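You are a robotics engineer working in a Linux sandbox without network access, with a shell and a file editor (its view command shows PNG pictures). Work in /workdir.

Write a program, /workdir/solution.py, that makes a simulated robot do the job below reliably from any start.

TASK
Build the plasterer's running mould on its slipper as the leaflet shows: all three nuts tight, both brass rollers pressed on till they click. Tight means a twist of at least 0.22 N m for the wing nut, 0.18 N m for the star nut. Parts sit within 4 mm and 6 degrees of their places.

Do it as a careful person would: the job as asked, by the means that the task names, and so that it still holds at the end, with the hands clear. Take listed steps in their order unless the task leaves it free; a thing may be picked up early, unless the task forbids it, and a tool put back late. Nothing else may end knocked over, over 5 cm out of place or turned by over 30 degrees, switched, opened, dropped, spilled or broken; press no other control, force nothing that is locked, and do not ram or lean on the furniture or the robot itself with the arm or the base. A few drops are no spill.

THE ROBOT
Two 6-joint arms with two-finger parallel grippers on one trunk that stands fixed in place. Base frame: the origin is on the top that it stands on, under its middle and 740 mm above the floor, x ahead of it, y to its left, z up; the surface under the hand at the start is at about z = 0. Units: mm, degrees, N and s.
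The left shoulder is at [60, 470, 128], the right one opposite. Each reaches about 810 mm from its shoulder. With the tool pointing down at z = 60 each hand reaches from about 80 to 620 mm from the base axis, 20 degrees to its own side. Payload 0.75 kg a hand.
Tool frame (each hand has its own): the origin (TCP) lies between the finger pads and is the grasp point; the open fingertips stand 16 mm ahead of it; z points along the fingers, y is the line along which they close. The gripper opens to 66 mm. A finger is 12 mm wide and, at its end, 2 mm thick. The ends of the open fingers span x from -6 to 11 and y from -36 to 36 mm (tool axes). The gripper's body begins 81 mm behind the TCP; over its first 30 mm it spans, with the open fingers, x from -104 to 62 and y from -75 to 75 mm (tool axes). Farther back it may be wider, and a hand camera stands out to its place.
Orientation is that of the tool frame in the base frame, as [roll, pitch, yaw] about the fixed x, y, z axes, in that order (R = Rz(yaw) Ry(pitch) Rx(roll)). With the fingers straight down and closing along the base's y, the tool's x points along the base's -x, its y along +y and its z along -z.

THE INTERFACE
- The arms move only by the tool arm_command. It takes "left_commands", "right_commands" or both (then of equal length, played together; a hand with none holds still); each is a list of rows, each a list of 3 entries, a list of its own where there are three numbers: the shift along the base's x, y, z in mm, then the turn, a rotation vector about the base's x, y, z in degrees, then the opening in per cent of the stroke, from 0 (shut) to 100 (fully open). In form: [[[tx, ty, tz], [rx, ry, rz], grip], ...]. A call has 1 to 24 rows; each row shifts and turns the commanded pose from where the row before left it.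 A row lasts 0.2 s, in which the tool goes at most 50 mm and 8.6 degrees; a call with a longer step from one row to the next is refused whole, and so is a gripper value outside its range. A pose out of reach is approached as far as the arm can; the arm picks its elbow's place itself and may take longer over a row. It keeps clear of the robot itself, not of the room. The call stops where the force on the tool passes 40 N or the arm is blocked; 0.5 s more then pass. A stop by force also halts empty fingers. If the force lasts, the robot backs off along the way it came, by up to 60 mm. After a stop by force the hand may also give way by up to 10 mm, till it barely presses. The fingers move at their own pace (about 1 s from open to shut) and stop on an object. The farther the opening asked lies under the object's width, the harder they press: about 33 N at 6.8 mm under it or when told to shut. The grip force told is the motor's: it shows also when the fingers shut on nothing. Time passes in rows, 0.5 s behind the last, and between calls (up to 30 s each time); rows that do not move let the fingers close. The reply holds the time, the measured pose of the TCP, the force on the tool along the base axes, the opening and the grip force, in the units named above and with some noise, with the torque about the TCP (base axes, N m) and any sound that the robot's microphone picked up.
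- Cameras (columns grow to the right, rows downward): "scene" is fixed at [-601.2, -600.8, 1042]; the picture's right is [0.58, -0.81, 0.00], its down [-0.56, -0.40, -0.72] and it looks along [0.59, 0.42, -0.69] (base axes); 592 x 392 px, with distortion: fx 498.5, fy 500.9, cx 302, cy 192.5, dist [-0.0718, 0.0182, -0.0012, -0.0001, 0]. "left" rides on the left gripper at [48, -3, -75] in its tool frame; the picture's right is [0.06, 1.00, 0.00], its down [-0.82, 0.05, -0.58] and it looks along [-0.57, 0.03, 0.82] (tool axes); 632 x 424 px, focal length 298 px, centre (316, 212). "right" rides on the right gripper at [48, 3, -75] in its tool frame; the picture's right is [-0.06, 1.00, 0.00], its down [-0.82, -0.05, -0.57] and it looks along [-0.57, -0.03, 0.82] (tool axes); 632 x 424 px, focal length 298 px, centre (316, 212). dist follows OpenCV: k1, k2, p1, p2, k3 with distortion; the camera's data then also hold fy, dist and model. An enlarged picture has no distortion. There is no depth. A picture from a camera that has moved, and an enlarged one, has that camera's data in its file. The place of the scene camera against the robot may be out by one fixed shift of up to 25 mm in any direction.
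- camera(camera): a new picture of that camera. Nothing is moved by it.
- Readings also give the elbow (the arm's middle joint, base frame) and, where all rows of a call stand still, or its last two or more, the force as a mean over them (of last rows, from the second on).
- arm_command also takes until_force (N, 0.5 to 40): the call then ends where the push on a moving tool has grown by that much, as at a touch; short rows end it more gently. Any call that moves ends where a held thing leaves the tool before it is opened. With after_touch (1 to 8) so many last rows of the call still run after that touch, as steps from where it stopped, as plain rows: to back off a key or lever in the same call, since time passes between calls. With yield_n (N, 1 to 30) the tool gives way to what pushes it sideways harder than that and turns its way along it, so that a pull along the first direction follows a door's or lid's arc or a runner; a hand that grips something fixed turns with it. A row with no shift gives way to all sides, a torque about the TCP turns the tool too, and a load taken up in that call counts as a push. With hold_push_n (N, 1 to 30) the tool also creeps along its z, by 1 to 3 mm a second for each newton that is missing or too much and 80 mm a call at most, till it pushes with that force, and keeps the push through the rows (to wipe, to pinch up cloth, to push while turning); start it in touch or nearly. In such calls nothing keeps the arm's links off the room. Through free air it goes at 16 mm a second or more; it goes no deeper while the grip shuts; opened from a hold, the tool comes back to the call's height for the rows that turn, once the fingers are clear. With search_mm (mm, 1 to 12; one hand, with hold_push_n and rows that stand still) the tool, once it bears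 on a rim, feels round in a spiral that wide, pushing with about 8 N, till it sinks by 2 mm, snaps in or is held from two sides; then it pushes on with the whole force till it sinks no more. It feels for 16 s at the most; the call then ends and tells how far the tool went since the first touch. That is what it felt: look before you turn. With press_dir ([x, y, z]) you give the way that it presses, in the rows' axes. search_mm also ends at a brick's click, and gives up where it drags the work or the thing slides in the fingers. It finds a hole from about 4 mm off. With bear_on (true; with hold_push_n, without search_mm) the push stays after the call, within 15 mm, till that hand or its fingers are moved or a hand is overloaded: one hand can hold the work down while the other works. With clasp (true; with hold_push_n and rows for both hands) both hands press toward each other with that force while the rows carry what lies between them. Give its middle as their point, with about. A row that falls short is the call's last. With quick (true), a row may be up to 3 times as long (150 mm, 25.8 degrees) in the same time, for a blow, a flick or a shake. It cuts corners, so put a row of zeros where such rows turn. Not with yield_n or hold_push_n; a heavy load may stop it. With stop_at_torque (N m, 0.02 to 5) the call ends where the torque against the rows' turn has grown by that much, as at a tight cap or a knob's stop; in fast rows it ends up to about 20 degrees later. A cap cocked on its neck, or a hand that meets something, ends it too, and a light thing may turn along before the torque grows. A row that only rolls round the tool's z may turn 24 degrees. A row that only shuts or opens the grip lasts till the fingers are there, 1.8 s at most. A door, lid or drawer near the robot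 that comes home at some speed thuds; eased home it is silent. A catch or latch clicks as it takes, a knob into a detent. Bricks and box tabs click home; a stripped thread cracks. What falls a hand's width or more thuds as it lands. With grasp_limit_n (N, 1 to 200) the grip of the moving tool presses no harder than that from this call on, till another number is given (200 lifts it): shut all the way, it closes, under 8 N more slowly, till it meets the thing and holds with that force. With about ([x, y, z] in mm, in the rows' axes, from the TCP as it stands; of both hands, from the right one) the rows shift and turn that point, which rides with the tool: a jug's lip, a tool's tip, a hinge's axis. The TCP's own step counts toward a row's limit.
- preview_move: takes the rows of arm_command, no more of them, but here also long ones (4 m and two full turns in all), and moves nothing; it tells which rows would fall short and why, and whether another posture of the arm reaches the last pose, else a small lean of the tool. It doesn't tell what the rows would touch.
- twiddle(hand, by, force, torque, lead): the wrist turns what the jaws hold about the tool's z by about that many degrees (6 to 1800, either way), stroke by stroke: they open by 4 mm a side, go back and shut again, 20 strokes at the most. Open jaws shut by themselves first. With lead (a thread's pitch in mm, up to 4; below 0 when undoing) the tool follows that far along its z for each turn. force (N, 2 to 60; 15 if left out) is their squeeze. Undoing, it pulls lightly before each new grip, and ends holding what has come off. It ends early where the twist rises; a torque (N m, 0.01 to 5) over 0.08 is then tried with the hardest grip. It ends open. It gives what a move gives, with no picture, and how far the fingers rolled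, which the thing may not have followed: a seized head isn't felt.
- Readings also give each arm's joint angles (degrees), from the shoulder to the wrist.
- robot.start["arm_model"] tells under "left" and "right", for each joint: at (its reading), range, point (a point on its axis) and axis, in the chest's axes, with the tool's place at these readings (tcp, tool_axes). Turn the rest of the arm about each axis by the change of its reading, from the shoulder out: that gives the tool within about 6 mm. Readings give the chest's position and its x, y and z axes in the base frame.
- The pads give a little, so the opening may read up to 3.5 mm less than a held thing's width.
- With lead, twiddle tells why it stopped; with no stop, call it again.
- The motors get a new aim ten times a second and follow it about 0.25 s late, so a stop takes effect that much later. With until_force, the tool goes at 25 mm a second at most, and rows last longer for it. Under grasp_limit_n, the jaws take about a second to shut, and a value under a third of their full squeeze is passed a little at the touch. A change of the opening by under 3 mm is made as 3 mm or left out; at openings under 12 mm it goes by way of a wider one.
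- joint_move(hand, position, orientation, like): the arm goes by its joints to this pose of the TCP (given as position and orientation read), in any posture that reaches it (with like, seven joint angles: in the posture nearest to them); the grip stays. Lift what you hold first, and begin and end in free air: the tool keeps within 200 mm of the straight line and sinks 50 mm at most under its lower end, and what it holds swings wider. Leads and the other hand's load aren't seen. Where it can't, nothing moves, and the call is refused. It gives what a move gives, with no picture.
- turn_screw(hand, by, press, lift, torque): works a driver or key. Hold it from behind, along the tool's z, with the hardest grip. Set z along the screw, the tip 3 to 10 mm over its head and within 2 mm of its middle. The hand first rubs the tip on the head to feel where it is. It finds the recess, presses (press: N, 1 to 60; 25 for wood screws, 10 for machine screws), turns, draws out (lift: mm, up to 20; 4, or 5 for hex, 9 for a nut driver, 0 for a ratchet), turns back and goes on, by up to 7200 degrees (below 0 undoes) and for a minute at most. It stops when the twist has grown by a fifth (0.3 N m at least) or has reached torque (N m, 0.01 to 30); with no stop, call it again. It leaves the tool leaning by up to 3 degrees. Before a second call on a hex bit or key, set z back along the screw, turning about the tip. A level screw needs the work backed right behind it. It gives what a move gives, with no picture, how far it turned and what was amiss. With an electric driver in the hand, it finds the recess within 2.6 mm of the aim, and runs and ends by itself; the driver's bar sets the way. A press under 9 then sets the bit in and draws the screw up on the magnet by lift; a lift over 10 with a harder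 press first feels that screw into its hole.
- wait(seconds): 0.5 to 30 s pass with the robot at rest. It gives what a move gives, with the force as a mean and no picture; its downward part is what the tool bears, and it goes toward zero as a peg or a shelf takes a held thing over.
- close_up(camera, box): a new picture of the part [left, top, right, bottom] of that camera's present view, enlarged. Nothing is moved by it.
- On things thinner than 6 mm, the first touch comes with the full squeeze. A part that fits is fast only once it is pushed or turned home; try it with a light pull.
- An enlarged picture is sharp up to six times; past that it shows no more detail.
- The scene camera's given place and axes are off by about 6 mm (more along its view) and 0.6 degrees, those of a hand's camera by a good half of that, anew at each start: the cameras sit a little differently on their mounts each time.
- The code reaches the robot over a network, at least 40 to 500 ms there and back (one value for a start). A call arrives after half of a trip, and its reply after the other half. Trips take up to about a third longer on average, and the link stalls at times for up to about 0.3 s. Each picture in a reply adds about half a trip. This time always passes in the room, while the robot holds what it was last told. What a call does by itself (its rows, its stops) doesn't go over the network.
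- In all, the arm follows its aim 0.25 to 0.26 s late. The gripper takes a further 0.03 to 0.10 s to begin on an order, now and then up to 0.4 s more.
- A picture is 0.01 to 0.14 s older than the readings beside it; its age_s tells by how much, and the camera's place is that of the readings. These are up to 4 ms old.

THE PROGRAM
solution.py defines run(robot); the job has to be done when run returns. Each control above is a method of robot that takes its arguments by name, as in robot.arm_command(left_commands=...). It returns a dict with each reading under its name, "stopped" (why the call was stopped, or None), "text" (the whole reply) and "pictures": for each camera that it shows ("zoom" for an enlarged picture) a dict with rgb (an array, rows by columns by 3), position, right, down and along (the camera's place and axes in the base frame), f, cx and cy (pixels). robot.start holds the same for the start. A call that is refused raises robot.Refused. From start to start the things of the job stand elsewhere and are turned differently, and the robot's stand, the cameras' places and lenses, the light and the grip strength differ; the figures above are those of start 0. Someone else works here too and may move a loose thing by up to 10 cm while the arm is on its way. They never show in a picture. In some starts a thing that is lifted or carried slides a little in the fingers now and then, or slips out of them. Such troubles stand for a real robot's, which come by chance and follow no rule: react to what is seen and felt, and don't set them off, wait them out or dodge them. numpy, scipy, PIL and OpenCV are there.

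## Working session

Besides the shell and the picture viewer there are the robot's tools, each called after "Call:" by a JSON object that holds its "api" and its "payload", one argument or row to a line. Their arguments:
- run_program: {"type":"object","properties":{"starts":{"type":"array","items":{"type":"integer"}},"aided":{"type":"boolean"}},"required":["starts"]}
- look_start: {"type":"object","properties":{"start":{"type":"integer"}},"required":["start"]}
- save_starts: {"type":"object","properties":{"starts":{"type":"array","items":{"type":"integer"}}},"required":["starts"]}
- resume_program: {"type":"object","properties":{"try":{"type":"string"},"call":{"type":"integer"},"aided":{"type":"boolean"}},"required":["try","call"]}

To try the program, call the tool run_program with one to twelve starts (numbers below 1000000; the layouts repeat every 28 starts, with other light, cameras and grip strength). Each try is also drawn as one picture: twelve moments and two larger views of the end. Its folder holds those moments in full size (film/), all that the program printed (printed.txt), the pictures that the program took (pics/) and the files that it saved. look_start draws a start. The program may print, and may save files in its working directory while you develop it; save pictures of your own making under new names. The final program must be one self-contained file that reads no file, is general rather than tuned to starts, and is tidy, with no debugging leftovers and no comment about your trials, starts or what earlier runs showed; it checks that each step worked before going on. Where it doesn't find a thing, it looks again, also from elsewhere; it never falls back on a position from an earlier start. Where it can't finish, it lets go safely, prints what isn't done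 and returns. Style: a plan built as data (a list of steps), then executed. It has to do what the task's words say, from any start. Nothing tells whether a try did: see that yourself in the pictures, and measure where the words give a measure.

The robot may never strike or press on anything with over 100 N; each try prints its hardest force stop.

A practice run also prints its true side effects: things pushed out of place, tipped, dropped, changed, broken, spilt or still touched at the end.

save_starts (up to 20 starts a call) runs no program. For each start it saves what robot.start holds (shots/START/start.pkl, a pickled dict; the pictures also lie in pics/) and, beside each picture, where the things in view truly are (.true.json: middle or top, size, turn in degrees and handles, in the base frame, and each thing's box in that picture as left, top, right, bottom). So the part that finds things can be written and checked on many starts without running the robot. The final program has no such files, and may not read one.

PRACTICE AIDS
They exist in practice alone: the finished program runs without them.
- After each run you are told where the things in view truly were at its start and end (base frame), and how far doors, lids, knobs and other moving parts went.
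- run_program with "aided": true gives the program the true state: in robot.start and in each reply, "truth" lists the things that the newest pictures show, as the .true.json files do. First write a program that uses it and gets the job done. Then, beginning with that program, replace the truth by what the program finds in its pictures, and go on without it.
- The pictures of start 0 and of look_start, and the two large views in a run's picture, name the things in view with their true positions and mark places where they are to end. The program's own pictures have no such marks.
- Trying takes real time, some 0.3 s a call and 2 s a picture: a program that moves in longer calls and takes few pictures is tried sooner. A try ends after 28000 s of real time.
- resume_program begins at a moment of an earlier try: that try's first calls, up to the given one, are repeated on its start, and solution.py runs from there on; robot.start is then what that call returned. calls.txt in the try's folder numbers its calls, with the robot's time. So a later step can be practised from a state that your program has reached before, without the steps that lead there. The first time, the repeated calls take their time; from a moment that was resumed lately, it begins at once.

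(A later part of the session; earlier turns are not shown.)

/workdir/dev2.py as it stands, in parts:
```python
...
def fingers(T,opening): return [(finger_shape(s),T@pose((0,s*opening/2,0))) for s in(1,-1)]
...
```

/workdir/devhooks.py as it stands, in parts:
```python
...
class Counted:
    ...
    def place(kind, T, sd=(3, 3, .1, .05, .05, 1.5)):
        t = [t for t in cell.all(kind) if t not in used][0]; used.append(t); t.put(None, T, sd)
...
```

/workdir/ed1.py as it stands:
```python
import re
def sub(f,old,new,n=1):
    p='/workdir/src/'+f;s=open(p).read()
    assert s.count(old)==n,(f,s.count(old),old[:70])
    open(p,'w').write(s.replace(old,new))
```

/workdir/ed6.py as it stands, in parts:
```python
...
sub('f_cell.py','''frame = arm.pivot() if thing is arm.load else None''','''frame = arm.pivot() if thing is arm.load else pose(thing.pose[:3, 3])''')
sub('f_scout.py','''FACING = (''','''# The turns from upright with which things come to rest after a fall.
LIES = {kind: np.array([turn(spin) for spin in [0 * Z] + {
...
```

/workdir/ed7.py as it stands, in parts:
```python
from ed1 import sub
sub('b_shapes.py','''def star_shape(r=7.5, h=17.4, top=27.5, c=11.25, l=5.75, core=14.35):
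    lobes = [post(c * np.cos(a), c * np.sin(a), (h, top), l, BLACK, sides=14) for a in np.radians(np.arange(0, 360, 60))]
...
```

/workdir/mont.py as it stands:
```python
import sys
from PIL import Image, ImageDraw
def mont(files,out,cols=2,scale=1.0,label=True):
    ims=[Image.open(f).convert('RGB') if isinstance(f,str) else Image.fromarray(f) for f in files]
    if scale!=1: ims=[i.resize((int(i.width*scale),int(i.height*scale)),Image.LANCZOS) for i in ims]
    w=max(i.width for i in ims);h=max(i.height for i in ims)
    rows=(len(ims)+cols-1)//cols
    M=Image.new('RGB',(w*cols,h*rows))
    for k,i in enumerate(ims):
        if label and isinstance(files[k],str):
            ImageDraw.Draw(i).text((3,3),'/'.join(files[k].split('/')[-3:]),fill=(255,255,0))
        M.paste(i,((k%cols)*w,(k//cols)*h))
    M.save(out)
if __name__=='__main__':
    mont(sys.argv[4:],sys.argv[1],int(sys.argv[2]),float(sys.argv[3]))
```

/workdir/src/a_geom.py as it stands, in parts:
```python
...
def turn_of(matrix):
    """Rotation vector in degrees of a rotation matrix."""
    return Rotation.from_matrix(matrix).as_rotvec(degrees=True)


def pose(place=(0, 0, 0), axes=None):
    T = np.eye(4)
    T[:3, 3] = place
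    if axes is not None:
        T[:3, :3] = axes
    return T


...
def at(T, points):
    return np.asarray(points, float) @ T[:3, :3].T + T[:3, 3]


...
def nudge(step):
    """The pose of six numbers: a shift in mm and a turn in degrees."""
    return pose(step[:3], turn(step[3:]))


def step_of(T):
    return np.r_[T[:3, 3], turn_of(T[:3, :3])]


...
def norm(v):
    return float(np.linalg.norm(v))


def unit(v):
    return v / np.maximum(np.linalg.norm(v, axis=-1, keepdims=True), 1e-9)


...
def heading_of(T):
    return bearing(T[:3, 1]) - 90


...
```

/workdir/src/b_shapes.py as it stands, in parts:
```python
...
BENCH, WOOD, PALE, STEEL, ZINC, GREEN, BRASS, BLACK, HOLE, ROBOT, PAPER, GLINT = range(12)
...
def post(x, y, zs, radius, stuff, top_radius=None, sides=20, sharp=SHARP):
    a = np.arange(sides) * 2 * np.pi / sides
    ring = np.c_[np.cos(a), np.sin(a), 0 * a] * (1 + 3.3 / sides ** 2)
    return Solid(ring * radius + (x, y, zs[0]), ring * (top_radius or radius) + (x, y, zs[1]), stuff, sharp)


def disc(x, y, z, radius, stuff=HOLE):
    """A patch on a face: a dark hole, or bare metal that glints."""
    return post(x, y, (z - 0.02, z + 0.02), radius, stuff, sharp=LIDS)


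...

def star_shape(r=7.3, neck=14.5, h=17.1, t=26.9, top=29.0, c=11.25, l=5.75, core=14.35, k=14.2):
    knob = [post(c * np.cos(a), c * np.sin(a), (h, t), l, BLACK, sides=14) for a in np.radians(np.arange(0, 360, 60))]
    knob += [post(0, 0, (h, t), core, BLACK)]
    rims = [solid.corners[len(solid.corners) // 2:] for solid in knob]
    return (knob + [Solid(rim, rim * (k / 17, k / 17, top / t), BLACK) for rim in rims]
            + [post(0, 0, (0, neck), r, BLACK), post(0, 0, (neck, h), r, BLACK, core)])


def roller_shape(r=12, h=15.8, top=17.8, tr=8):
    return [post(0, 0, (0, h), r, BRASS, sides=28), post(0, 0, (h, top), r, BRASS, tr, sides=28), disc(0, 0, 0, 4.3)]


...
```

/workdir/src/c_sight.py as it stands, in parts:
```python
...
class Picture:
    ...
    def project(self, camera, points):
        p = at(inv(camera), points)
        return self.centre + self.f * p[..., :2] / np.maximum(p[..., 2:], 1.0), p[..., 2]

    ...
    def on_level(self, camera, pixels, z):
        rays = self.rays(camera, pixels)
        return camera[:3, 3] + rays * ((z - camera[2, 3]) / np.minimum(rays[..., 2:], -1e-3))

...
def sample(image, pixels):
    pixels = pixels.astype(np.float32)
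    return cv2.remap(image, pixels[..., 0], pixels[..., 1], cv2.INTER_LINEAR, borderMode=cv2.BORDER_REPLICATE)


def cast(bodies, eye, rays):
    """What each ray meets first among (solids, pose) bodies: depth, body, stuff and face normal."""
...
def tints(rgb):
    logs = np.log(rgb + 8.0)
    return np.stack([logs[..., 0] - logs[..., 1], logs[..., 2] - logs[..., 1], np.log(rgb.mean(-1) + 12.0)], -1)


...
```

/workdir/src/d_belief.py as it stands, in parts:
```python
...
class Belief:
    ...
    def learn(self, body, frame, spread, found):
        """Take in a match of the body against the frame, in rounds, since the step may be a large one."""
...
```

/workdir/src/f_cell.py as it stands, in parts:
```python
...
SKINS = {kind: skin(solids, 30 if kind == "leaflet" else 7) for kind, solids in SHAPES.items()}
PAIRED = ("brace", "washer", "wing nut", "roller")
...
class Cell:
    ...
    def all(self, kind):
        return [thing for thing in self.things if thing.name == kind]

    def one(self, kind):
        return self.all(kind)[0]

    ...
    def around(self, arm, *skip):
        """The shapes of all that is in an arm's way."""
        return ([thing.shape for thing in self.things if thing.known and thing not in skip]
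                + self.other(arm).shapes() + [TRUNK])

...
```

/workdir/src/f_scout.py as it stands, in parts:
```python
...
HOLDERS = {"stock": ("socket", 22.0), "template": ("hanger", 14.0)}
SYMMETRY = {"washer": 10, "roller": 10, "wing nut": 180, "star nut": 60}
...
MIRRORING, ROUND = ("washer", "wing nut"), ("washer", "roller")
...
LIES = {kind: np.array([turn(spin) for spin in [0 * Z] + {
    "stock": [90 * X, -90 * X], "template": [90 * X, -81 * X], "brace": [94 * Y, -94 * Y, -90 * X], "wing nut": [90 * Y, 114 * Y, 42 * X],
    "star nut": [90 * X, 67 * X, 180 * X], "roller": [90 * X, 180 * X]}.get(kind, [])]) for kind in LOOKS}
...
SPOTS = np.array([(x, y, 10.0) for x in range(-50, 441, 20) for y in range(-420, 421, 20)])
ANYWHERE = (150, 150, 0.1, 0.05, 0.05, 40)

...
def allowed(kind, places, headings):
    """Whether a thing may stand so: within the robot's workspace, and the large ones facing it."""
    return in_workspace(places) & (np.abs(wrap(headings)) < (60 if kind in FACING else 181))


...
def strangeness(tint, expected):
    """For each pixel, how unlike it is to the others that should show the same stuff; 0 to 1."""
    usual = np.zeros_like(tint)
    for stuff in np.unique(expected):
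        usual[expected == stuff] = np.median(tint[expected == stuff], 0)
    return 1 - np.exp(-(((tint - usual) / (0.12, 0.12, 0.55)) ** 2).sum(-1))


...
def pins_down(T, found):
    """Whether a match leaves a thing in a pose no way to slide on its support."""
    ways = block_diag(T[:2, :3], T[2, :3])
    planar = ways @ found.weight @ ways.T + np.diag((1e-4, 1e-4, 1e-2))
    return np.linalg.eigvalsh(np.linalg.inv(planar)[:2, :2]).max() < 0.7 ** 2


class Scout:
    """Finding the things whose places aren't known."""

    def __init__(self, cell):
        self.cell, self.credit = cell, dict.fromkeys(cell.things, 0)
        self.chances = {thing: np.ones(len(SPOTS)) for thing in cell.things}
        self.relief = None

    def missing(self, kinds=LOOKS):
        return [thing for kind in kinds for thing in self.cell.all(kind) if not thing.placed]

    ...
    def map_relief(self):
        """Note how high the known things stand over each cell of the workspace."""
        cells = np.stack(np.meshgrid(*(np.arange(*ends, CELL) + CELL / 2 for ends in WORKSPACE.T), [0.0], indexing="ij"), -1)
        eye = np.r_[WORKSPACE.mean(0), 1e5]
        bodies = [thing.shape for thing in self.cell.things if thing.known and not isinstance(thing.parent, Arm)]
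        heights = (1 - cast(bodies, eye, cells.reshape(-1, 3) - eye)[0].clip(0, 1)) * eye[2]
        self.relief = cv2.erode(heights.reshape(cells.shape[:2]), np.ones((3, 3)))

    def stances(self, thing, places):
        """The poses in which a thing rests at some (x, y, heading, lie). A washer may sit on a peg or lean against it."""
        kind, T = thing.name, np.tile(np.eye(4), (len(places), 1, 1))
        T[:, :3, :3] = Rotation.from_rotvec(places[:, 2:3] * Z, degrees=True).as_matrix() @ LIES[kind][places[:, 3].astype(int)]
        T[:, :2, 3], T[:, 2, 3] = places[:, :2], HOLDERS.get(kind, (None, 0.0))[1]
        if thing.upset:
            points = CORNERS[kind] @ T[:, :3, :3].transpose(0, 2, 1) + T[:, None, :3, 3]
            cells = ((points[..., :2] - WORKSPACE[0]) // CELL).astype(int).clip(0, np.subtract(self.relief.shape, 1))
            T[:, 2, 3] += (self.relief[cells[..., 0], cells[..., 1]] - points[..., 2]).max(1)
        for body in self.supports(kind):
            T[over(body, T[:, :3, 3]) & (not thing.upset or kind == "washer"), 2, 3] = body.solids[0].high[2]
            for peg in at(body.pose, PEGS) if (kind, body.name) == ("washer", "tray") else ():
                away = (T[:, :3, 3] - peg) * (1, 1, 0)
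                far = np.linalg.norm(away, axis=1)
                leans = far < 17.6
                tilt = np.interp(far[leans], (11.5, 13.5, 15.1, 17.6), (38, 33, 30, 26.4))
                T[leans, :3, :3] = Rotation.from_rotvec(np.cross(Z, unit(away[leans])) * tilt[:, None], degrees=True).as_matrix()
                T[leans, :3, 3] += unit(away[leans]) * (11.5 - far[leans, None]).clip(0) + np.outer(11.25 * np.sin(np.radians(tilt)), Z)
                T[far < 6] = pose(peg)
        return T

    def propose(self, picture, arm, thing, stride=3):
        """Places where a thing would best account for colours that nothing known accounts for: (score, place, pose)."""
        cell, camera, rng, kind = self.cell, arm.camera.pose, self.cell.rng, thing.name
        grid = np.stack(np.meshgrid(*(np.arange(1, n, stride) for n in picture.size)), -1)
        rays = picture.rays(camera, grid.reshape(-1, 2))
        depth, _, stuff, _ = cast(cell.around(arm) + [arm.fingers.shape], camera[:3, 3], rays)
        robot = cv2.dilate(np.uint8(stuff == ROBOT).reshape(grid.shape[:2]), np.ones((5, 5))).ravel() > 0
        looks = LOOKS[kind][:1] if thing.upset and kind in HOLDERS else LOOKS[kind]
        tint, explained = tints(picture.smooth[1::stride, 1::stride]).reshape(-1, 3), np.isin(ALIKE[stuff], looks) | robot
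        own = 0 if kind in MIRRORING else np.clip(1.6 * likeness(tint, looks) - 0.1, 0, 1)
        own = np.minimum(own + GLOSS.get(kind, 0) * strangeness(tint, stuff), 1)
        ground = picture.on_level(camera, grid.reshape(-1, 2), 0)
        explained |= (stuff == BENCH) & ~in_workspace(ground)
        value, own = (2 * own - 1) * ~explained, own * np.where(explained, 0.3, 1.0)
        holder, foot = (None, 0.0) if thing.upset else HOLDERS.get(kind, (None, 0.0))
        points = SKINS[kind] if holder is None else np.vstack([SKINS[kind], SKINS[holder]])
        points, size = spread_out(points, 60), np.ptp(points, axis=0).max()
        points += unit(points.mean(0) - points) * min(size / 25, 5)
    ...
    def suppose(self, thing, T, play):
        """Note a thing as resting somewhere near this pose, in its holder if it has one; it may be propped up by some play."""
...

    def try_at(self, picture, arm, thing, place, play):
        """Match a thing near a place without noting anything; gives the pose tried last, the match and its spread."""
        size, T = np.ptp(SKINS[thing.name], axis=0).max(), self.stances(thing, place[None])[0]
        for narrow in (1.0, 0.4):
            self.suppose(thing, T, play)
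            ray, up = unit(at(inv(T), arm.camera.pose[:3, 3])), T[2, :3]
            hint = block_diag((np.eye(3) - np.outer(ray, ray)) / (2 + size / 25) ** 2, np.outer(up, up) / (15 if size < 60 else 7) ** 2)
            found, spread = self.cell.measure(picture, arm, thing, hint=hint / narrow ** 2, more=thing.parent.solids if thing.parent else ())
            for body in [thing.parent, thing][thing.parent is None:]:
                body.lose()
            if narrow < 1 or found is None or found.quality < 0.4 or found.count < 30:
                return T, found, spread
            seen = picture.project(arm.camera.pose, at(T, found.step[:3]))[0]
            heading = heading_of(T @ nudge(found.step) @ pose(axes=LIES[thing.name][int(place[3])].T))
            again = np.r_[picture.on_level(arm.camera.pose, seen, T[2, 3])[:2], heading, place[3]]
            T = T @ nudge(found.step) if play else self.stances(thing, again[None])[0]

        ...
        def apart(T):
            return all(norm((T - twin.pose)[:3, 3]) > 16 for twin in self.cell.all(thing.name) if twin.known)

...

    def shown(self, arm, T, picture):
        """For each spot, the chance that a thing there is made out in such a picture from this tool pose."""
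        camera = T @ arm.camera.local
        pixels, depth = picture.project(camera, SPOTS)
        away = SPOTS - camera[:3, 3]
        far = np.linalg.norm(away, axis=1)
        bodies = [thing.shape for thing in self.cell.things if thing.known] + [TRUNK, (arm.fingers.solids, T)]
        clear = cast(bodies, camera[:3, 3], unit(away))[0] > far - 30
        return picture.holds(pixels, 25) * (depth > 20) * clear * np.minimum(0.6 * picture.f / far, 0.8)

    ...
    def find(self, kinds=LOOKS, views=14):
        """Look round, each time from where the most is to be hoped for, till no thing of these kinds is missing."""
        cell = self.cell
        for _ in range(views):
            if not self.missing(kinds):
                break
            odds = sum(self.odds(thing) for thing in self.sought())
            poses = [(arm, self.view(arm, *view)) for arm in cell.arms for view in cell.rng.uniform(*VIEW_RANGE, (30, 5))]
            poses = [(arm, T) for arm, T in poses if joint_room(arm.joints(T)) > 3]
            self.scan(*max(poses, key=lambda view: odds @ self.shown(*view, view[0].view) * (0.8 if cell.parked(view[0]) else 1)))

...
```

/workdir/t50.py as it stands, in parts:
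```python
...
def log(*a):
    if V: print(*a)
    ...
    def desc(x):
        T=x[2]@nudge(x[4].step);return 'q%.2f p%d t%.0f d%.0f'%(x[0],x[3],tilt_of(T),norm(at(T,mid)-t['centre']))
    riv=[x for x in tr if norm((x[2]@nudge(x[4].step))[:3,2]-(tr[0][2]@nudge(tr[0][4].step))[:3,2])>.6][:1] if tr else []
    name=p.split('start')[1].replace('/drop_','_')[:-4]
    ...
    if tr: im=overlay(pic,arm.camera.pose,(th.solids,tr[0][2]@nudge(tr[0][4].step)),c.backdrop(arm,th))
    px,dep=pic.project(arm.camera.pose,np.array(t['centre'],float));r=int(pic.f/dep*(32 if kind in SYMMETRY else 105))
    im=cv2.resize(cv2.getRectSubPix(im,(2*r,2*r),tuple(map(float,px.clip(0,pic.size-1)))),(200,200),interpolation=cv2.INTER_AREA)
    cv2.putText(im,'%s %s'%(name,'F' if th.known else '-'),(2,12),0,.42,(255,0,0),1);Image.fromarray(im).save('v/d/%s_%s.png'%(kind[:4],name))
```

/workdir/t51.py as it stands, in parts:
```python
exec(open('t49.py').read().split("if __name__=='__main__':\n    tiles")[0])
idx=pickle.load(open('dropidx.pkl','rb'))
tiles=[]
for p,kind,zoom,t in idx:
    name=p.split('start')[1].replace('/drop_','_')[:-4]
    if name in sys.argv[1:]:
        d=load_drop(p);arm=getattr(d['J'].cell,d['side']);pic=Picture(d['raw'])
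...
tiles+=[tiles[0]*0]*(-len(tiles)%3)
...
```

```bash
cd /workdir; cat s.log; V=1 python3 t50.py 0/1 1119 1123 | grep -v "q 0.[0-5]" | cut -c1-170; python3 t51.py 90_1119 90_1123 117_0443 117_0447 120_0364 120_0360; grep "^roller" /dev/null
```

```text
star nut 112_0745  t 90 ----- q0.66 p5 t91 d7 | q0.35 p0 t179 d11 11s
star nut 112_0749  t 90 ----- q0.37 p5 t96 d14 | q0.33 p0 t67 d10 15s
star nut 113_0372  t 90 ----- q0.52 p5 t87 d59 | q0.19 p0 t0 d64 14s
star nut 113_0376  t 90 FOUND q0.76 p5 t90 d4 | q0.28 p5 t80 d20 16s
star nut 114_0347  t 94 ----- q0.67 p0 t87 d6 | q0.44 p5 t61 d18 14s
star nut 114_0351  t 93 ----- q0.67 p0 t94 d7 | q0.47 p5 t90 d9 14s
star nut 115_0399  t  0 ----- q0.33 p5 t108 d9 | q0.32 p0 t88 d7 14s
star nut 115_0403  t  0 ----- q0.27 p0 t70 d24 | q0.24 p0 t65 d8 14s
star nut 116_0634  t 68 FOUND q0.73 p0 t70 d10 | q0.38 p5 t75 d21 17s
star nut 116_0638  t 68 ----- q0.52 p0 t171 d8 | q0.50 p0 t0 d6 16s
star nut 117_0416  t180 ----- q0.66 p0 t178 d3 | q0.60 p5 t2 d18 15s
star nut 117_0420  t180 ----- q0.58 p5 t2 d17 | q0.42 p0 t65 d7 16s
   spot roller score 0.80 lie 2 0 [  92.78  196.52   17.8    62.6  -168.76   -0.  ] q 0.81 n 148 [-0.12  0.44  3.01  0.14 -1.05  0.01]
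   spot roller score 0.80 lie 2 5 [ 94.35 195.68  25.89 -58.89 158.68  14.12] q 0.87 n 143 [ 3.6   1.32 13.45 -2.07  7.39  1.2 ]
   spot roller score 0.78 lie 0 0 [ 92.68 196.9    0.02   0.     0.    72.23] q 0.96 n 141 [ 0.16  0.16 -1.7  -0.02 -0.01  0.01]
   spot roller score 0.78 lie 0 5 [ 95.06 199.03  -2.27   0.58 -11.82  72.02] q 0.91 n 149 [-1.91  1.12  1.83  5.34  7.12 -0.11]
   FOUND roller [ 92.66 196.9    0.02  -0.    -0.    72.24]
roller   90_1119   t180 FOUND q0.94 p0 t0 d4 | q0.81 p5 t171 d7 5s
   spot roller score 0.80 lie 2 0 [  93.15  195.4    17.8    71.72 -165.09   -0.  ] q 0.90 n 194 [ 0.45  1.74  2.46 -2.86  0.51  0.  ]
   spot roller score 0.80 lie 2 5 [  91.64  196.22   15.39   71.01 -163.41   -4.22] q 0.90 n 193 [-0.    0.02  0.03  0.05  0.07  0.01]
   spot roller score 0.79 lie 1 0 [ 88.21 198.25  11.75  79.16  50.93  50.93] q 0.79 n 159 [ 0.   -4.26 -3.17 -9.03 -0.62  0.49]
   spot roller score 0.79 lie 1 5 [ 84.47 199.83   5.43  68.56  38.65  59.62] q 0.81 n 162 [ 0.11 -0.44 -0.27 -1.8  -0.34 -0.94]
   spot roller score 0.79 lie 0 0 [ 91.46 196.38   0.02   0.     0.   -87.19] q 0.94 n 163 [-0.58 -0.93 -1.61 -0.01 -0.01 -0.  ]
   spot roller score 0.79 lie 0 5 [ 90.52 196.81  -1.12  -1.25   2.15 -87.18] q 0.91 n 164 [ 0.02  0.03  0.32 -1.03  0.76  0.01]
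   spot roller score 0.79 lie 1 5 [ 90.64 188.06  12.4   10.02 136.29  97.31] q 0.64 n 171 [ 1.01 -0.74  0.7   1.28 -0.52 -1.45]
   spot roller score 0.78 lie 1 5 [ 92.5  203.99   4.46  70.91  -8.37  -3.32] q 0.71 n 131 [-1.04 -1.28 -0.42 -2.44 -3.06 -0.  ]
   spot roller score 0.77 lie 1 0 [101.99 192.52  11.75  57.23 -85.39 -85.39] q 0.74 n 188 [ 0.64 -1.89  2.68  8.96 -2.97  0.1 ]
   spot roller score 0.70 lie 1 5 [ 98.18 201.34  13.02 103.39 -38.83 -29.88] q 0.65 n 178 [-0.25 -0.27  0.15  0.67  0.47 -0.3 ]
   spot roller score 0.69 lie 1 0 [100.26 192.33  11.75  55.13 -87.76 -87.76] q 0.74 n 187 [-0.05 -2.51  1.72  9.48 -0.07  0.02]
   spot roller score 0.69 lie 1 5 [  98.2   193.34    9.6    66.1  -100.6   -78.91] q 0.74 n 185 [ 0.06  0.08  0.17  1.28 -0.08 -1.96]
   spot roller score 0.62 lie 1 5 [ 93.24 203.63   5.07  70.63 -11.68 -10.5 ] q 0.70 n 132 [-0.82 -0.93 -0.19 -2.08  1.15 -2.1 ]
   spot roller score 0.61 lie 0 0 [ 91.45 196.37   0.02   0.     0.   145.34] q 0.93 n 162 [ 1.08  0.11 -1.6   0.01 -0.    0.  ]
   spot roller score 0.61 lie 0 5 [ 90.58 196.78  -0.75   4.59  -0.26 145.28] q 0.92 n 162 [ 0.01 -0.02  0.1  -0.12 -0.65  0.02]
   FOUND roller [ 91.45 196.41   0.02  -0.     0.   -87.19]
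roller   90_1123   t180 FOUND q0.93 p0 t0 d6 | q0.89 p0 t177 d6 10s
117_0443 70 {'name': 'guide roller', 'centre': [86.0, 119.0, 9.0], 'size': [24.0, 24.0, 18.0], 'yaw': -71.0, 'tilt': 0, 'foot_top_z': [0.0, 18.0]}
117_0447 90 {'name': 'guide roller', 'centre': [86.0, 119.0, 9.0], 'size': [24.0, 24.0, 18.0], 'yaw': -71.0, 'tilt': 0, 'foot_top_z': [0.0, 18.0]}
120_0360 71 {'name': 'guide roller', 'centre': [173.0, 144.0, 30.0], 'size': [24.0, 24.0, 18.0], 'yaw': -22.0, 'tilt': 24, 'foot_top_z': [15.0, 44.0]}
120_0364 80 {'name': 'guide roller', 'centre': [173.0, 144.0, 30.0], 'size': [24.0, 24.0, 18.0], 'yaw': -22.0, 'tilt': 24, 'foot_top_z': [15.0, 44.0]}
90_1119 67 {'name': 'guide roller', 'centre': [96.0, 196.0, 9.0], 'size': [24.0, 24.0, 18.0], 'yaw': 141.0, 'tilt': 180, 'foot_top_z': [0.0, 18.0]}
90_1123 89 {'name': 'guide roller', 'centre': [96.0, 196.0, 9.0], 'size': [24.0, 24.0, 18.0], 'yaw': 141.0, 'tilt': 180, 'foot_top_z': [0.0, 18.0]}
```

View /workdir/v/m.png

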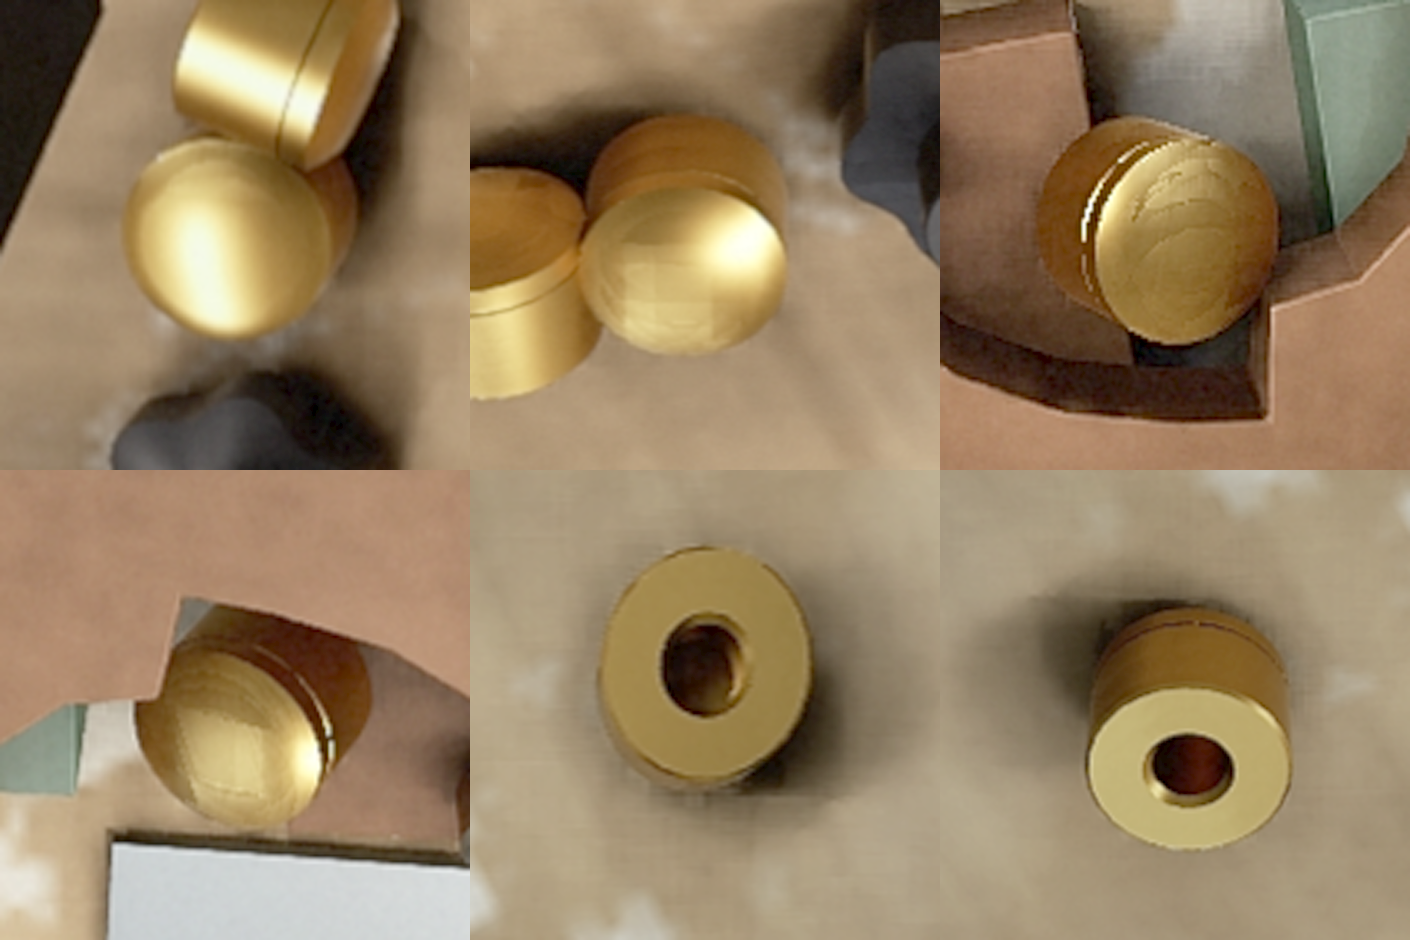

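```bash
cd /workdir; grep -H "stopped: stopped" runs/03[56]*/log.txt | grep -v "stop_at_torque" | cut -c1-230 | grep -v "036_start68" | head -50; cat s.log | tail -6
```

```text
runs/035_start66/log.txt:[550 715s] arm_command {} stopped: stopped in row 10 (right hand): the held thing left the tool; the commanded pose is now the measured one heard: thud
runs/035_start87/log.txt:[332 476s] arm_command {} stopped: stopped in row 4 (right hand): the force on the tool passed its limit at 40 N (the readings are from after the stop); the commanded pose is now the measured one 
runs/035_start90/log.txt:[1668 1748s] arm_command {} stopped: stopped in row 10 (left hand): the held thing left the tool; the commanded pose is now the measured one heard: thud
runs/036_start115/log.txt:[140 304s] arm_command {} stopped: stopped in row 5 (right hand): the held thing left the tool; the commanded pose is now the measured one 
runs/036_start117/log.txt:[332 533s] arm_command {} stopped: stopped in row 6 (right hand): the held thing left the tool; the commanded pose is now the measured one 
runs/036_start117/log.txt:[462 740s] arm_command {} stopped: stopped in row 2 (right hand): the force on the tool passed its limit at 40 N (the readings are from after the stop); the commanded pose is now the measured one 
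runs/036_start90/log.txt:[1019 1068s] arm_command {} stopped: stopped in row 11 (left hand): the held thing left the tool; the commanded pose is now the measured one heard: thud
star nut 119_0706  t180 FOUND q0.78 p0 t0 d17 | q0.72 p0 t178 d7 15s
star nut 119_0710  t180 ----- q0.58 p0 t178 d7 | q0.53 p5 t5 d18 17s
star nut 120_0335  t180 ----- q0.10 p0 t178 d66 | q0.09 p5 t103 d44 11s
star nut 120_0339  t180 ----- q0.63 p0 t178 d4 | q0.57 p5 t0 d18 14s
star nut 90_1093   t 67 ----- q0.59 p0 t87 d3 | q0.41 p0 t67 d7 15s
star nut 90_1097   t 67 ----- q0.40 p0 t90 d7 | q0.39 p0 t178 d5 15s
```

```bash
cd /workdir; grep -v "  fit\|spot\|preview" runs/035_start87/log.txt | grep -B5 -A6 "passed its limit" | cut -c1-200; grep -v "  fit\|spot\|preview" runs/036_start117/log.txt | grep -B5 -A6 "passed its limit" | cut -c1-200; grep "stopped: stopped" runs/036_start68/log.txt | cut -c1-150 | head
```

```text
[314 460s] arm_command {} stopped: None right hand out of reach, approached as far as the arm can: row 1 (row 1: the arm would meet the robot's body; short by 5.0 mm and 1.0 degrees)
[315 460s] arm_command {} stopped: None right hand out of reach, approached as far as the arm can: row 1 (row 1: the arm would meet the robot's body; short by 5.0 mm and 1.0 degrees)
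[316 461s] arm_command {} stopped: None right hand out of reach, approached as far as the arm can: row 1 (row 1: the arm would meet the robot's body; short by 5.0 mm and 1.0 degrees)
[317 462s] arm_command {} stopped: None right hand out of reach, approached as far as the arm can: row 1 (row 1: the arm would meet the robot's body; short by 5.0 mm and 1.0 degrees)
[319 464s] arm_command {} stopped: None right hand out of reach, approached as far as the arm can: row 1 (row 1: the arm would meet the robot's body; short by 4.0 mm and 1.0 degrees)
[332 476s] arm_command {} stopped: stopped in row 4 (right hand): the force on the tool passed its limit at 40 N (the readings are from after the stop); the commanded pose is now the measured one 
[423 504s] shift right washer [245.93  -3.08 146.47] cost 6.7093731570047845 [  3.32   2.79  18.71 148.1   53.9  -53.9 ] 35.73858355702157
[433 514s]    off [-0.02 -0.64  0.45  0.03 -0.09 -0.09] False
[437 517s] in hand washer True 21.7 [-0.64  0.07 -0.57 -0.21 -0.19 -0.28]
[444 529s]    aligned 0 [-0.7   0.28  3.36 -0.    0.08 -0.05]
[445 530s]    lower [-0.17  0.75  0.13  0.12 -0.07 -0.28]
[449 533s] move washer cost 2.8352629181393922 [   2.97    2.49   17.19   60.27 -165.6     2.1 ] 35.60797380543387
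[437 692s] arm_command {} stopped: None heard: thud
[437 692s] DROPPED roller [148.85 110.09 275.89  -0.14   0.59  89.78]
[437 692s] TROUBLE the roller slipped out of the fingers
[447 707s] LANDED roller [([86.0, 119.0, 9.0], -71.0, 0)]
[447 707s] move roller cost 4.276351480046035 [ -1.81   3.14  21.33  73.51 127.33 -23.89] 37.18631697295949
[462 740s] arm_command {} stopped: stopped in row 2 (right hand): the force on the tool passed its limit at 40 N (the readings are from after the stop); the commanded pose is now the measured one 
[462 740s]    off [10.88  6.91 14.54 -1.85  0.98  1.34] False
[462 740s] TROUBLE the fingers don't get round the roller
[820 900s] arm_command {} stopped: stopped in row 1 (left hand): the force on the tool passed its limit at 44 N (the readings are from after the stop)
[825 905s] arm_command {} stopped: stopped in row 3 (left hand): the force on the tool passed its limit at 47 N (the readings are from after the stop)
[827 906s] arm_command {} stopped: stopped in row 3 (left hand): the force on the tool passed its limit at 60 N (the readings are from after the stop)
[828 908s] arm_command {} stopped: stopped in row 3 (left hand): the force on the tool passed its limit at 53 N (the readings are from after the stop)
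[829 909s] arm_command {} stopped: stopped in row 3 (left hand): the force on the tool passed its limit at 47 N (the readings are from after the stop)
[830 910s] arm_command {} stopped: stopped in row 3 (left hand): the force on the tool passed its limit at 52 N (the readings are from after the stop)
```

```bash
cd /workdir && cp -r src old/src_036b && cat > ed8.py <<'E'
from ed1 import sub
sub('b_shapes.py','r=7.3, neck=14.5, h=17.1, t=26.9, top=29.0, c=11.25, l=5.75, core=14.35, k=14.2','r=7.7, neck=14.5, h=17.0, t=27.3, top=29.0, c=11.25, l=5.75, core=14.35, k=14.5')
sub('b_shapes.py','post(0, 0, (neck, h), r, BLACK, core)])','post(0, 0, (neck, h), r, BLACK, core), disc(0, 0, 0, 4.0)])')
sub('b_shapes.py','disc(0, 0, 0, 4.3)]','disc(0, 0, 0, 4.6)]')
f='f_scout.py'
sub(f,'''class Scout:
''','''def gape(picture, camera, body):
    """From -1 to 1: how much darker than its rim a hole looks that a small thing turns to a camera; 0 if it turns none."""
    (solids, T), eye = body, camera[:3, 3]
    for hole in [solid for solid in solids if solid.stuff == HOLE]:
        rings = at(T, hole.middle + np.multiply.outer((0.5, 1.6), hole.corners - hole.middle))
        if (cast([body], eye, unit(rings[0] - eye))[2] == HOLE).all():
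            inner, outer = np.median(tints(sample(picture.smooth, picture.project(camera, rings)[0]))[..., 2], 1)
            return float(np.clip((outer - inner - 0.1) / 0.3, -1, 1))
    return 0.0


class Scout:
''')
sub(f,'''        depth, _, stuff, _ = cast(cell.around(arm) + [arm.fingers.shape], camera[:3, 3], rays)
''','''        depth, which, stuff, normal = cast(cell.around(arm) + [arm.fingers.shape], camera[:3, 3], rays)
''')
sub(f,'''        own = 0 if kind in MIRRORING''','''        if thing.upset and looks == (WOOD,):
            faces = np.unique(np.c_[which, np.round(normal)], axis=0, return_inverse=True)[1].ravel()
            explained &= robot | (strangeness(tint, faces) < WOODY)
        own = 0 if kind in MIRRORING''')
sub(f,'ANYWHERE = (150','WOODY = 0.3\nANYWHERE = (150')
sub(f,'''    def try_at(self, picture, arm, thing, place, play):
        """Match a thing near a place without noting anything; gives the pose tried last, the match and its spread."""
        size, T = np.ptp(SKINS[thing.name], axis=0).max(), self.stances(thing, place[None])[0]
''','''    def try_at(self, picture, arm, thing, T, lie, play):
        """Match a thing near a pose without noting anything; gives the pose tried last, the match and its spread."""
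        size = np.ptp(SKINS[thing.name], axis=0).max()
''')
sub(f,'''            heading = heading_of(T @ nudge(found.step) @ pose(axes=LIES[thing.name][int(place[3])].T))
            again = np.r_[picture.on_level(arm.camera.pose, seen, T[2, 3])[:2], heading, place[3]]
''','''            heading = heading_of(T @ nudge(found.step) @ pose(axes=LIES[thing.name][lie].T))
            again = np.r_[picture.on_level(arm.camera.pose, seen, T[2, 3])[:2], heading, lie]
''')
s=open('src/'+f).read();a=s.index('        if thing.upset:\n            self.map_relief()');b=s.index('    def shown(')
s=s[:a]+'''        kind, last, trials, tried = thing.name, thing.pose, [], []
        if thing.upset:
            self.map_relief()
            trials = [(T, 0, 5) for T in [last] + [self.cell.one(holder).pose for holder in HOLDERS.get(kind, ())[:1]]]
        likely = [entry for entry in self.propose(picture, arm, thing) if apart(entry[2])]
        likely = [entry for entry in likely[:20 if thing.upset else 6] if entry[0] > 0.5 * likely[0][0]]
        trials += [(T, int(place[3]), play) for _, place, T in likely for play in (0, 5)[:1 + thing.upset]]
        for T, lie, play in trials:
            T, found, spread = self.try_at(picture, arm, thing, T, lie, play)
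            log('   spot', thing.name, 'lie', lie, play, step_of(T), found and 'q %.2f n %d' % (found.quality, found.count), found and found.step)
            if found is not None and found.count >= (35 if kind in SYMMETRY else 80) and pins_down(T, found):
                U = T @ nudge(found.step)
                hollow = gape(picture, arm.camera.pose, (thing.solids, U)) if kind in SYMMETRY else 0.0
                if apart(U) and allowed(kind, T[:2, 3], heading_of(T)):
                    tried.append((found.quality - 2 / found.count - play / 100 + 0.15 * hollow, len(tried), U, T, play, found, spread))
        thing.local = last
        if tried:
            quality, _, U, T, play, found, spread = max(tried)
            turned = [np.degrees(norm((V - U)[:3, 2])) if kind in SYMMETRY else norm(turn_of(V[:3, :3].T @ U[:3, :3])) for _, _, V, *_ in tried]
            rivals = [other + (0.05 if kind in SYMMETRY else 0.12) for (other, _, V, *_), angle in zip(tried, turned)
                      if angle > 35 and (kind not in PAIRED or thing.upset and norm((V - U)[:3, 3]) < 40)]
            self.tried = tried
            if quality > max([0.6 if kind == "tray" else 0.63 if thing.upset else 0.7] + rivals):
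                self.suppose(thing, T, play)
                self.cell.belief.learn(thing, arm.camera, spread, found)
                self.credit[thing] = 0
                log('   FOUND', thing.name, step_of(thing.pose))
        return [(score, T) for score, _, T in likely]

'''+s[b:]
open('src/'+f,'w').write(s)
sub(f,'''        for _ in range(views):
            if not self.missing(kinds):
                break
''','''        for count in range(views):
            if not self.missing(kinds):
                break
            for thing in self.missing(kinds):
                thing.upset |= count > 5 and thing.name in PAIRED + ("star nut",)
''')
E
python3 ed8.py; sed -i 's/T=x\[2\]@nudge(x\[4\].step);return/T=x[2];return/; s/%(x\[0\],x\[3\],tilt/%(x[0],x[4],tilt/; s/norm((x\[2\]@nudge(x\[4\].step))\[:3,2\]-(tr\[0\]\[2\]@nudge(tr\[0\]\[4\].step))\[:3,2\])/norm(x[2][:3,2]-tr[0][2][:3,2])/; s/tr\[0\]\[2\]@nudge(tr\[0\]\[4\].step))/tr[0][2])/' t50.py; grep -n "nudge" t50.py
(python3 t50.py 0/1 star roller > s.log 2>&1 &); timeout 500 python3 t50.py 0/1 brace stock; cat s.log
```

```text
stock    113_0089  t101 FOUND q0.84 p5 t101 d4 | q0.40 p5 t80 d14 21s
stock    113_0092  t101 FOUND q0.88 p0 t101 d6 | q0.62 p0 t92 d79 21s
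brace    113_0111  t  0 FOUND q0.84 p0 t0 d5 | q0.45 p5 t87 d18 15s
brace    113_0114  t  0 ----- q0.60 p5 t83 d37 | q0.42 p0 t0 d5 16s
brace    113_0135  t  0 FOUND q0.89 p0 t0 d222 | q0.65 p5 t94 d42 18s
brace    113_0138  t  0 ----- q0.37 p0 t90 d150 | q0.30 p0 t0 d46 15s
stock    114_0090  t  0 ----- q0.92 p0 t0 d5 | q0.62 p0 t96 d76 25s
stock    114_0093  t  0 ----- q0.91 p0 t0 d6 | q0.85 p5 t89 d87 22s
brace    114_0113  t  0 FOUND q0.89 p0 t0 d3 | q0.44 p0 t86 d18 16s
brace    114_0116  t  0 FOUND q0.83 p0 t0 d4 | q0.72 p0 t85 d20 12s
brace    114_0136  t  0 ----- q0.26 p0 t0 d87 | q0.22 p5 t97 d208 15s
brace    114_0139  t  0 ----- q0.43 p5 t13 d213 | q0.35 p0 t97 d198 13s
stock    115_0098  t  0 ----- q0.71 p0 t90 d90 | q0.70 p0 t92 d93 22s
stock    115_0101  t  0 ----- q0.90 p0 t0 d2 | q0.80 p0 t90 d100 21s
brace    115_0121  t  0 FOUND q0.87 p0 t0 d1 | q0.63 p5 t96 d20 14s
brace    115_0124  t  0 FOUND q0.90 p0 t0 d0 | q0.82 p0 t91 d136 16s
brace    115_0145  t  0 FOUND q0.93 p0 t0 d129 | q0.63 p0 t94 d46 19s
brace    115_0148  t  0 FOUND q0.93 p0 t0 d128 | q0.57 p5 t80 d174 18s
stock    116_0143  t  0 FOUND q0.85 p0 t0 d8 | q0.41 p0 t92 d76 21s
stock    116_0146  t  0 ----- q0.68 p0 t91 d85 | q0.58 p5 t91 d63 21s
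brace    116_0166  t 94 FOUND q0.80 p0 t94 d7 | q0.54 p5 t11 d55 16s
brace    116_0169  t 94 ----- q0.24 p5 t12 d49 | q0.23 p0 t89 d72 14s
brace    116_0188  t 94 ----- q0.35 p5 t23 d53 | q0.17 p0 t94 d67 14s
brace    116_0191  t 94 FOUND q0.65 p0 t96 d60 | q0.28 p5 t107 d49 14s
stock    117_0103  t 98 ----- q0.71 p0 t94 d67 | q0.45 p0 t94 d18 24s
stock    117_0106  t 98 ----- q0.93 p5 t19 d103 | q0.88 p0 t92 d59 24s
brace    117_0125  t  0 FOUND q0.91 p0 t0 d1 | q0.52 p0 t87 d38 18s
star nut 112_0745  t 90 ----- q0.62 p0 t90 d7 | q0.29 p0 t66 d10 13s
star nut 112_0749  t 90 ----- q0.42 p5 t96 d6 | q0.40 p0 t178 d5 16s
roller   112_0771  t  0 FOUND q0.88 p0 t0 d6 | q0.59 p0 t180 d7 4s
roller   112_0775  t  0 FOUND q0.91 p0 t0 d5 | q0.66 p0 t84 d10 9s
roller   112_0798  t  0 FOUND q0.98 p0 t0 d7 | q0.90 p5 t69 d8 11s
roller   112_0802  t  0 FOUND q0.88 p0 t0 d8 | q0.62 p0 t178 d8 5s
star nut 113_0372  t 90 ----- q0.30 p0 t88 d64 | q0.11 p0 t88 d29 15s
star nut 113_0376  t 90 FOUND q0.98 p5 t90 d5 | q0.30 p0 t71 d11 19s
star nut 114_0347  t 94 FOUND q0.65 p0 t89 d5 | q0.43 p0 t179 d4 15s
star nut 114_0351  t 93 ----- q0.62 p5 t94 d10 | q0.41 p0 t178 d7 15s
roller   114_0373  t  0 FOUND q0.93 p0 t0 d5 | q0.67 p0 t179 d5 10s
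roller   114_0377  t  0 FOUND q0.95 p0 t0 d5 | q0.74 p0 t178 d5 19s
roller   114_0422  t 15 FOUND q0.98 p0 t0 d82 | q0.80 p5 t62 d88 11s
roller   114_0426  t 15 FOUND q0.94 p5 t16 d6 | q0.81 p0 t81 d9 7s
star nut 115_0399  t  0 FOUND q0.70 p0 t0 d3 | q0.52 p5 t67 d9 15s
star nut 115_0403  t  0 ----- q0.37 p5 t92 d8 | q0.24 p0 t0 d4 15s
roller   115_0486  t  0 FOUND q0.86 p0 t0 d3 | q0.62 p0 t179 d4 6s
roller   115_0490  t  0 FOUND q0.84 p0 t0 d2 | q0.78 p0 t89 d7 6s
star nut 116_0634  t 68 FOUND q0.89 p5 t73 d10 | q0.39 p0 t87 d9 18s
star nut 116_0638  t 68 FOUND q0.73 p5 t69 d12 | q0.65 p0 t179 d10 20s
roller   116_0660  t  0 FOUND q0.97 p0 t0 d9 | q0.74 p0 t179 d10 5s
roller   116_0664  t  0 FOUND q0.91 p0 t0 d10 | q0.83 p5 t70 d10 14s
roller   116_0685  t  4 FOUND q0.89 p0 t0 d8 | q0.62 p0 t175 d8 6s
roller   116_0689  t  4 FOUND q0.85 p5 t4 d7 | q0.66 p5 t70 d8 9s
star nut 117_0416  t180 FOUND q0.80 p0 t179 d4 | q0.47 p5 t105 d8 15s
star nut 117_0420  t180 FOUND q0.79 p0 t180 d2 | q0.58 p5 t1 d18 18s
roller   117_0443  t  0 FOUND q0.79 p0 t90 d25 | q0.61 p5 t9 d2 9s
roller   117_0447  t  0 FOUND q0.93 p0 t88 d26 | q0.79 p5 t21 d27 15s
star nut 119_0706  t180 FOUND q0.92 p0 t179 d8 | q0.77 p0 t0 d17 16s
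star nut 119_0710  t180 FOUND q0.86 p0 t179 d8 | q0.59 p5 t5 d19 19s
roller   119_0731  t126 FOUND q0.88 p0 t90 d7 | q0.62 p5 t52 d13 11s
roller   119_0735  t126 FOUND q0.89 p5 t52 d7 | q0.69 p0 t89 d23 11s
roller   119_0755  t 88 FOUND q0.96 p0 t87 d8 | q0.70 p0 t97 d9 8s
roller   119_0759  t 88 FOUND q0.86 p5 t85 d7 | q0.73 p0 t89 d8 6s
star nut 120_0335  t180 ----- q0.19 p0 t180 d118 | q0.07 p0 t66 d113 12s
star nut 120_0339  t180 FOUND q0.73 p5 t2 d19 | q0.59 p0 t179 d2 17s
roller   120_0360  t 24 FOUND q0.80 p5 t57 d9 | q0.68 p5 t158 d3 11s
roller   120_0364  t 24 FOUND q0.80 p0 t90 d9 | q0.67 p0 t91 d10 10s
roller   120_0386  t  0 FOUND q0.97 p0 t0 d3 | q0.85 p0 t93 d7 10s
roller   120_0390  t  0 FOUND q0.94 p0 t0 d3 | q0.74 p5 t40 d25 5s
star nut 90_1093   t 67 FOUND q0.64 p0 t71 d4 | q0.40 p5 t94 d8 15s
```

```bash
cd /workdir; cat s.log | tail -5; sed -i 's/(32 if kind in SYMMETRY else 105)/(32 if kind in SYMMETRY else 150)/; s/(200,200)/(350,350)/' t50.py; (python3 t50.py 0/2 0098 0146 0103 0106 0093 0101 0136 0139 0169 0188 0191 0114 > a.log &); python3 t50.py 1/2 0098 0146 0103 0106 0093 0101 0136 0139 0169 0188 0191 0114; sleep 15; cat a.log; cd v/d; python3 ../../mont.py ../m.png 4 1 stoc_115_0098.png stoc_116_0146.png stoc_117_0103.png stoc_117_0106.png stoc_114_0093.png stoc_115_0101.png brac_114_0136.png brac_114_0139.png brac_116_0169.png brac_116_0188.png brac_116_0191.png brac_113_0114.png
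```

```text
roller   120_0386  t  0 FOUND q0.97 p0 t0 d3 | q0.85 p0 t93 d7 10s
roller   120_0390  t  0 FOUND q0.94 p0 t0 d3 | q0.74 p5 t40 d25 5s
star nut 90_1093   t 67 FOUND q0.64 p0 t71 d4 | q0.40 p5 t94 d8 15s
star nut 90_1097   t 67 ----- q0.39 p5 t73 d5 | q0.38 p0 t90 d9 15s
roller   90_1119   t180 ----- q0.99 p0 t178 d3 | q0.95 p0 t0 d4 4s
stock    114_0093  t  0 ----- q0.91 p0 t0 d6 | q0.85 p5 t89 d87 34s
brace    114_0139  t  0 ----- q0.43 p5 t13 d213 | q0.35 p0 t97 d198 15s
stock    115_0101  t  0 ----- q0.90 p0 t0 d2 | q0.80 p0 t90 d100 24s
brace    116_0169  t 94 ----- q0.24 p5 t12 d49 | q0.23 p0 t89 d72 16s
brace    116_0191  t 94 FOUND q0.65 p0 t96 d60 | q0.28 p5 t107 d49 15s
stock    117_0106  t 98 ----- q0.93 p5 t19 d103 | q0.88 p0 t92 d59 24s
brace    113_0114  t  0 ----- q0.60 p5 t83 d37 | q0.42 p0 t0 d5 25s
brace    114_0136  t  0 ----- q0.26 p0 t0 d87 | q0.22 p5 t97 d208 16s
stock    115_0098  t  0 ----- q0.71 p0 t90 d90 | q0.70 p0 t92 d93 25s
stock    116_0146  t  0 ----- q0.68 p0 t91 d85 | q0.58 p5 t91 d63 22s
brace    116_0188  t 94 ----- q0.35 p5 t23 d53 | q0.17 p0 t94 d67 15s
stock    117_0103  t 98 ----- q0.71 p0 t94 d67 | q0.45 p0 t94 d18 24s
```

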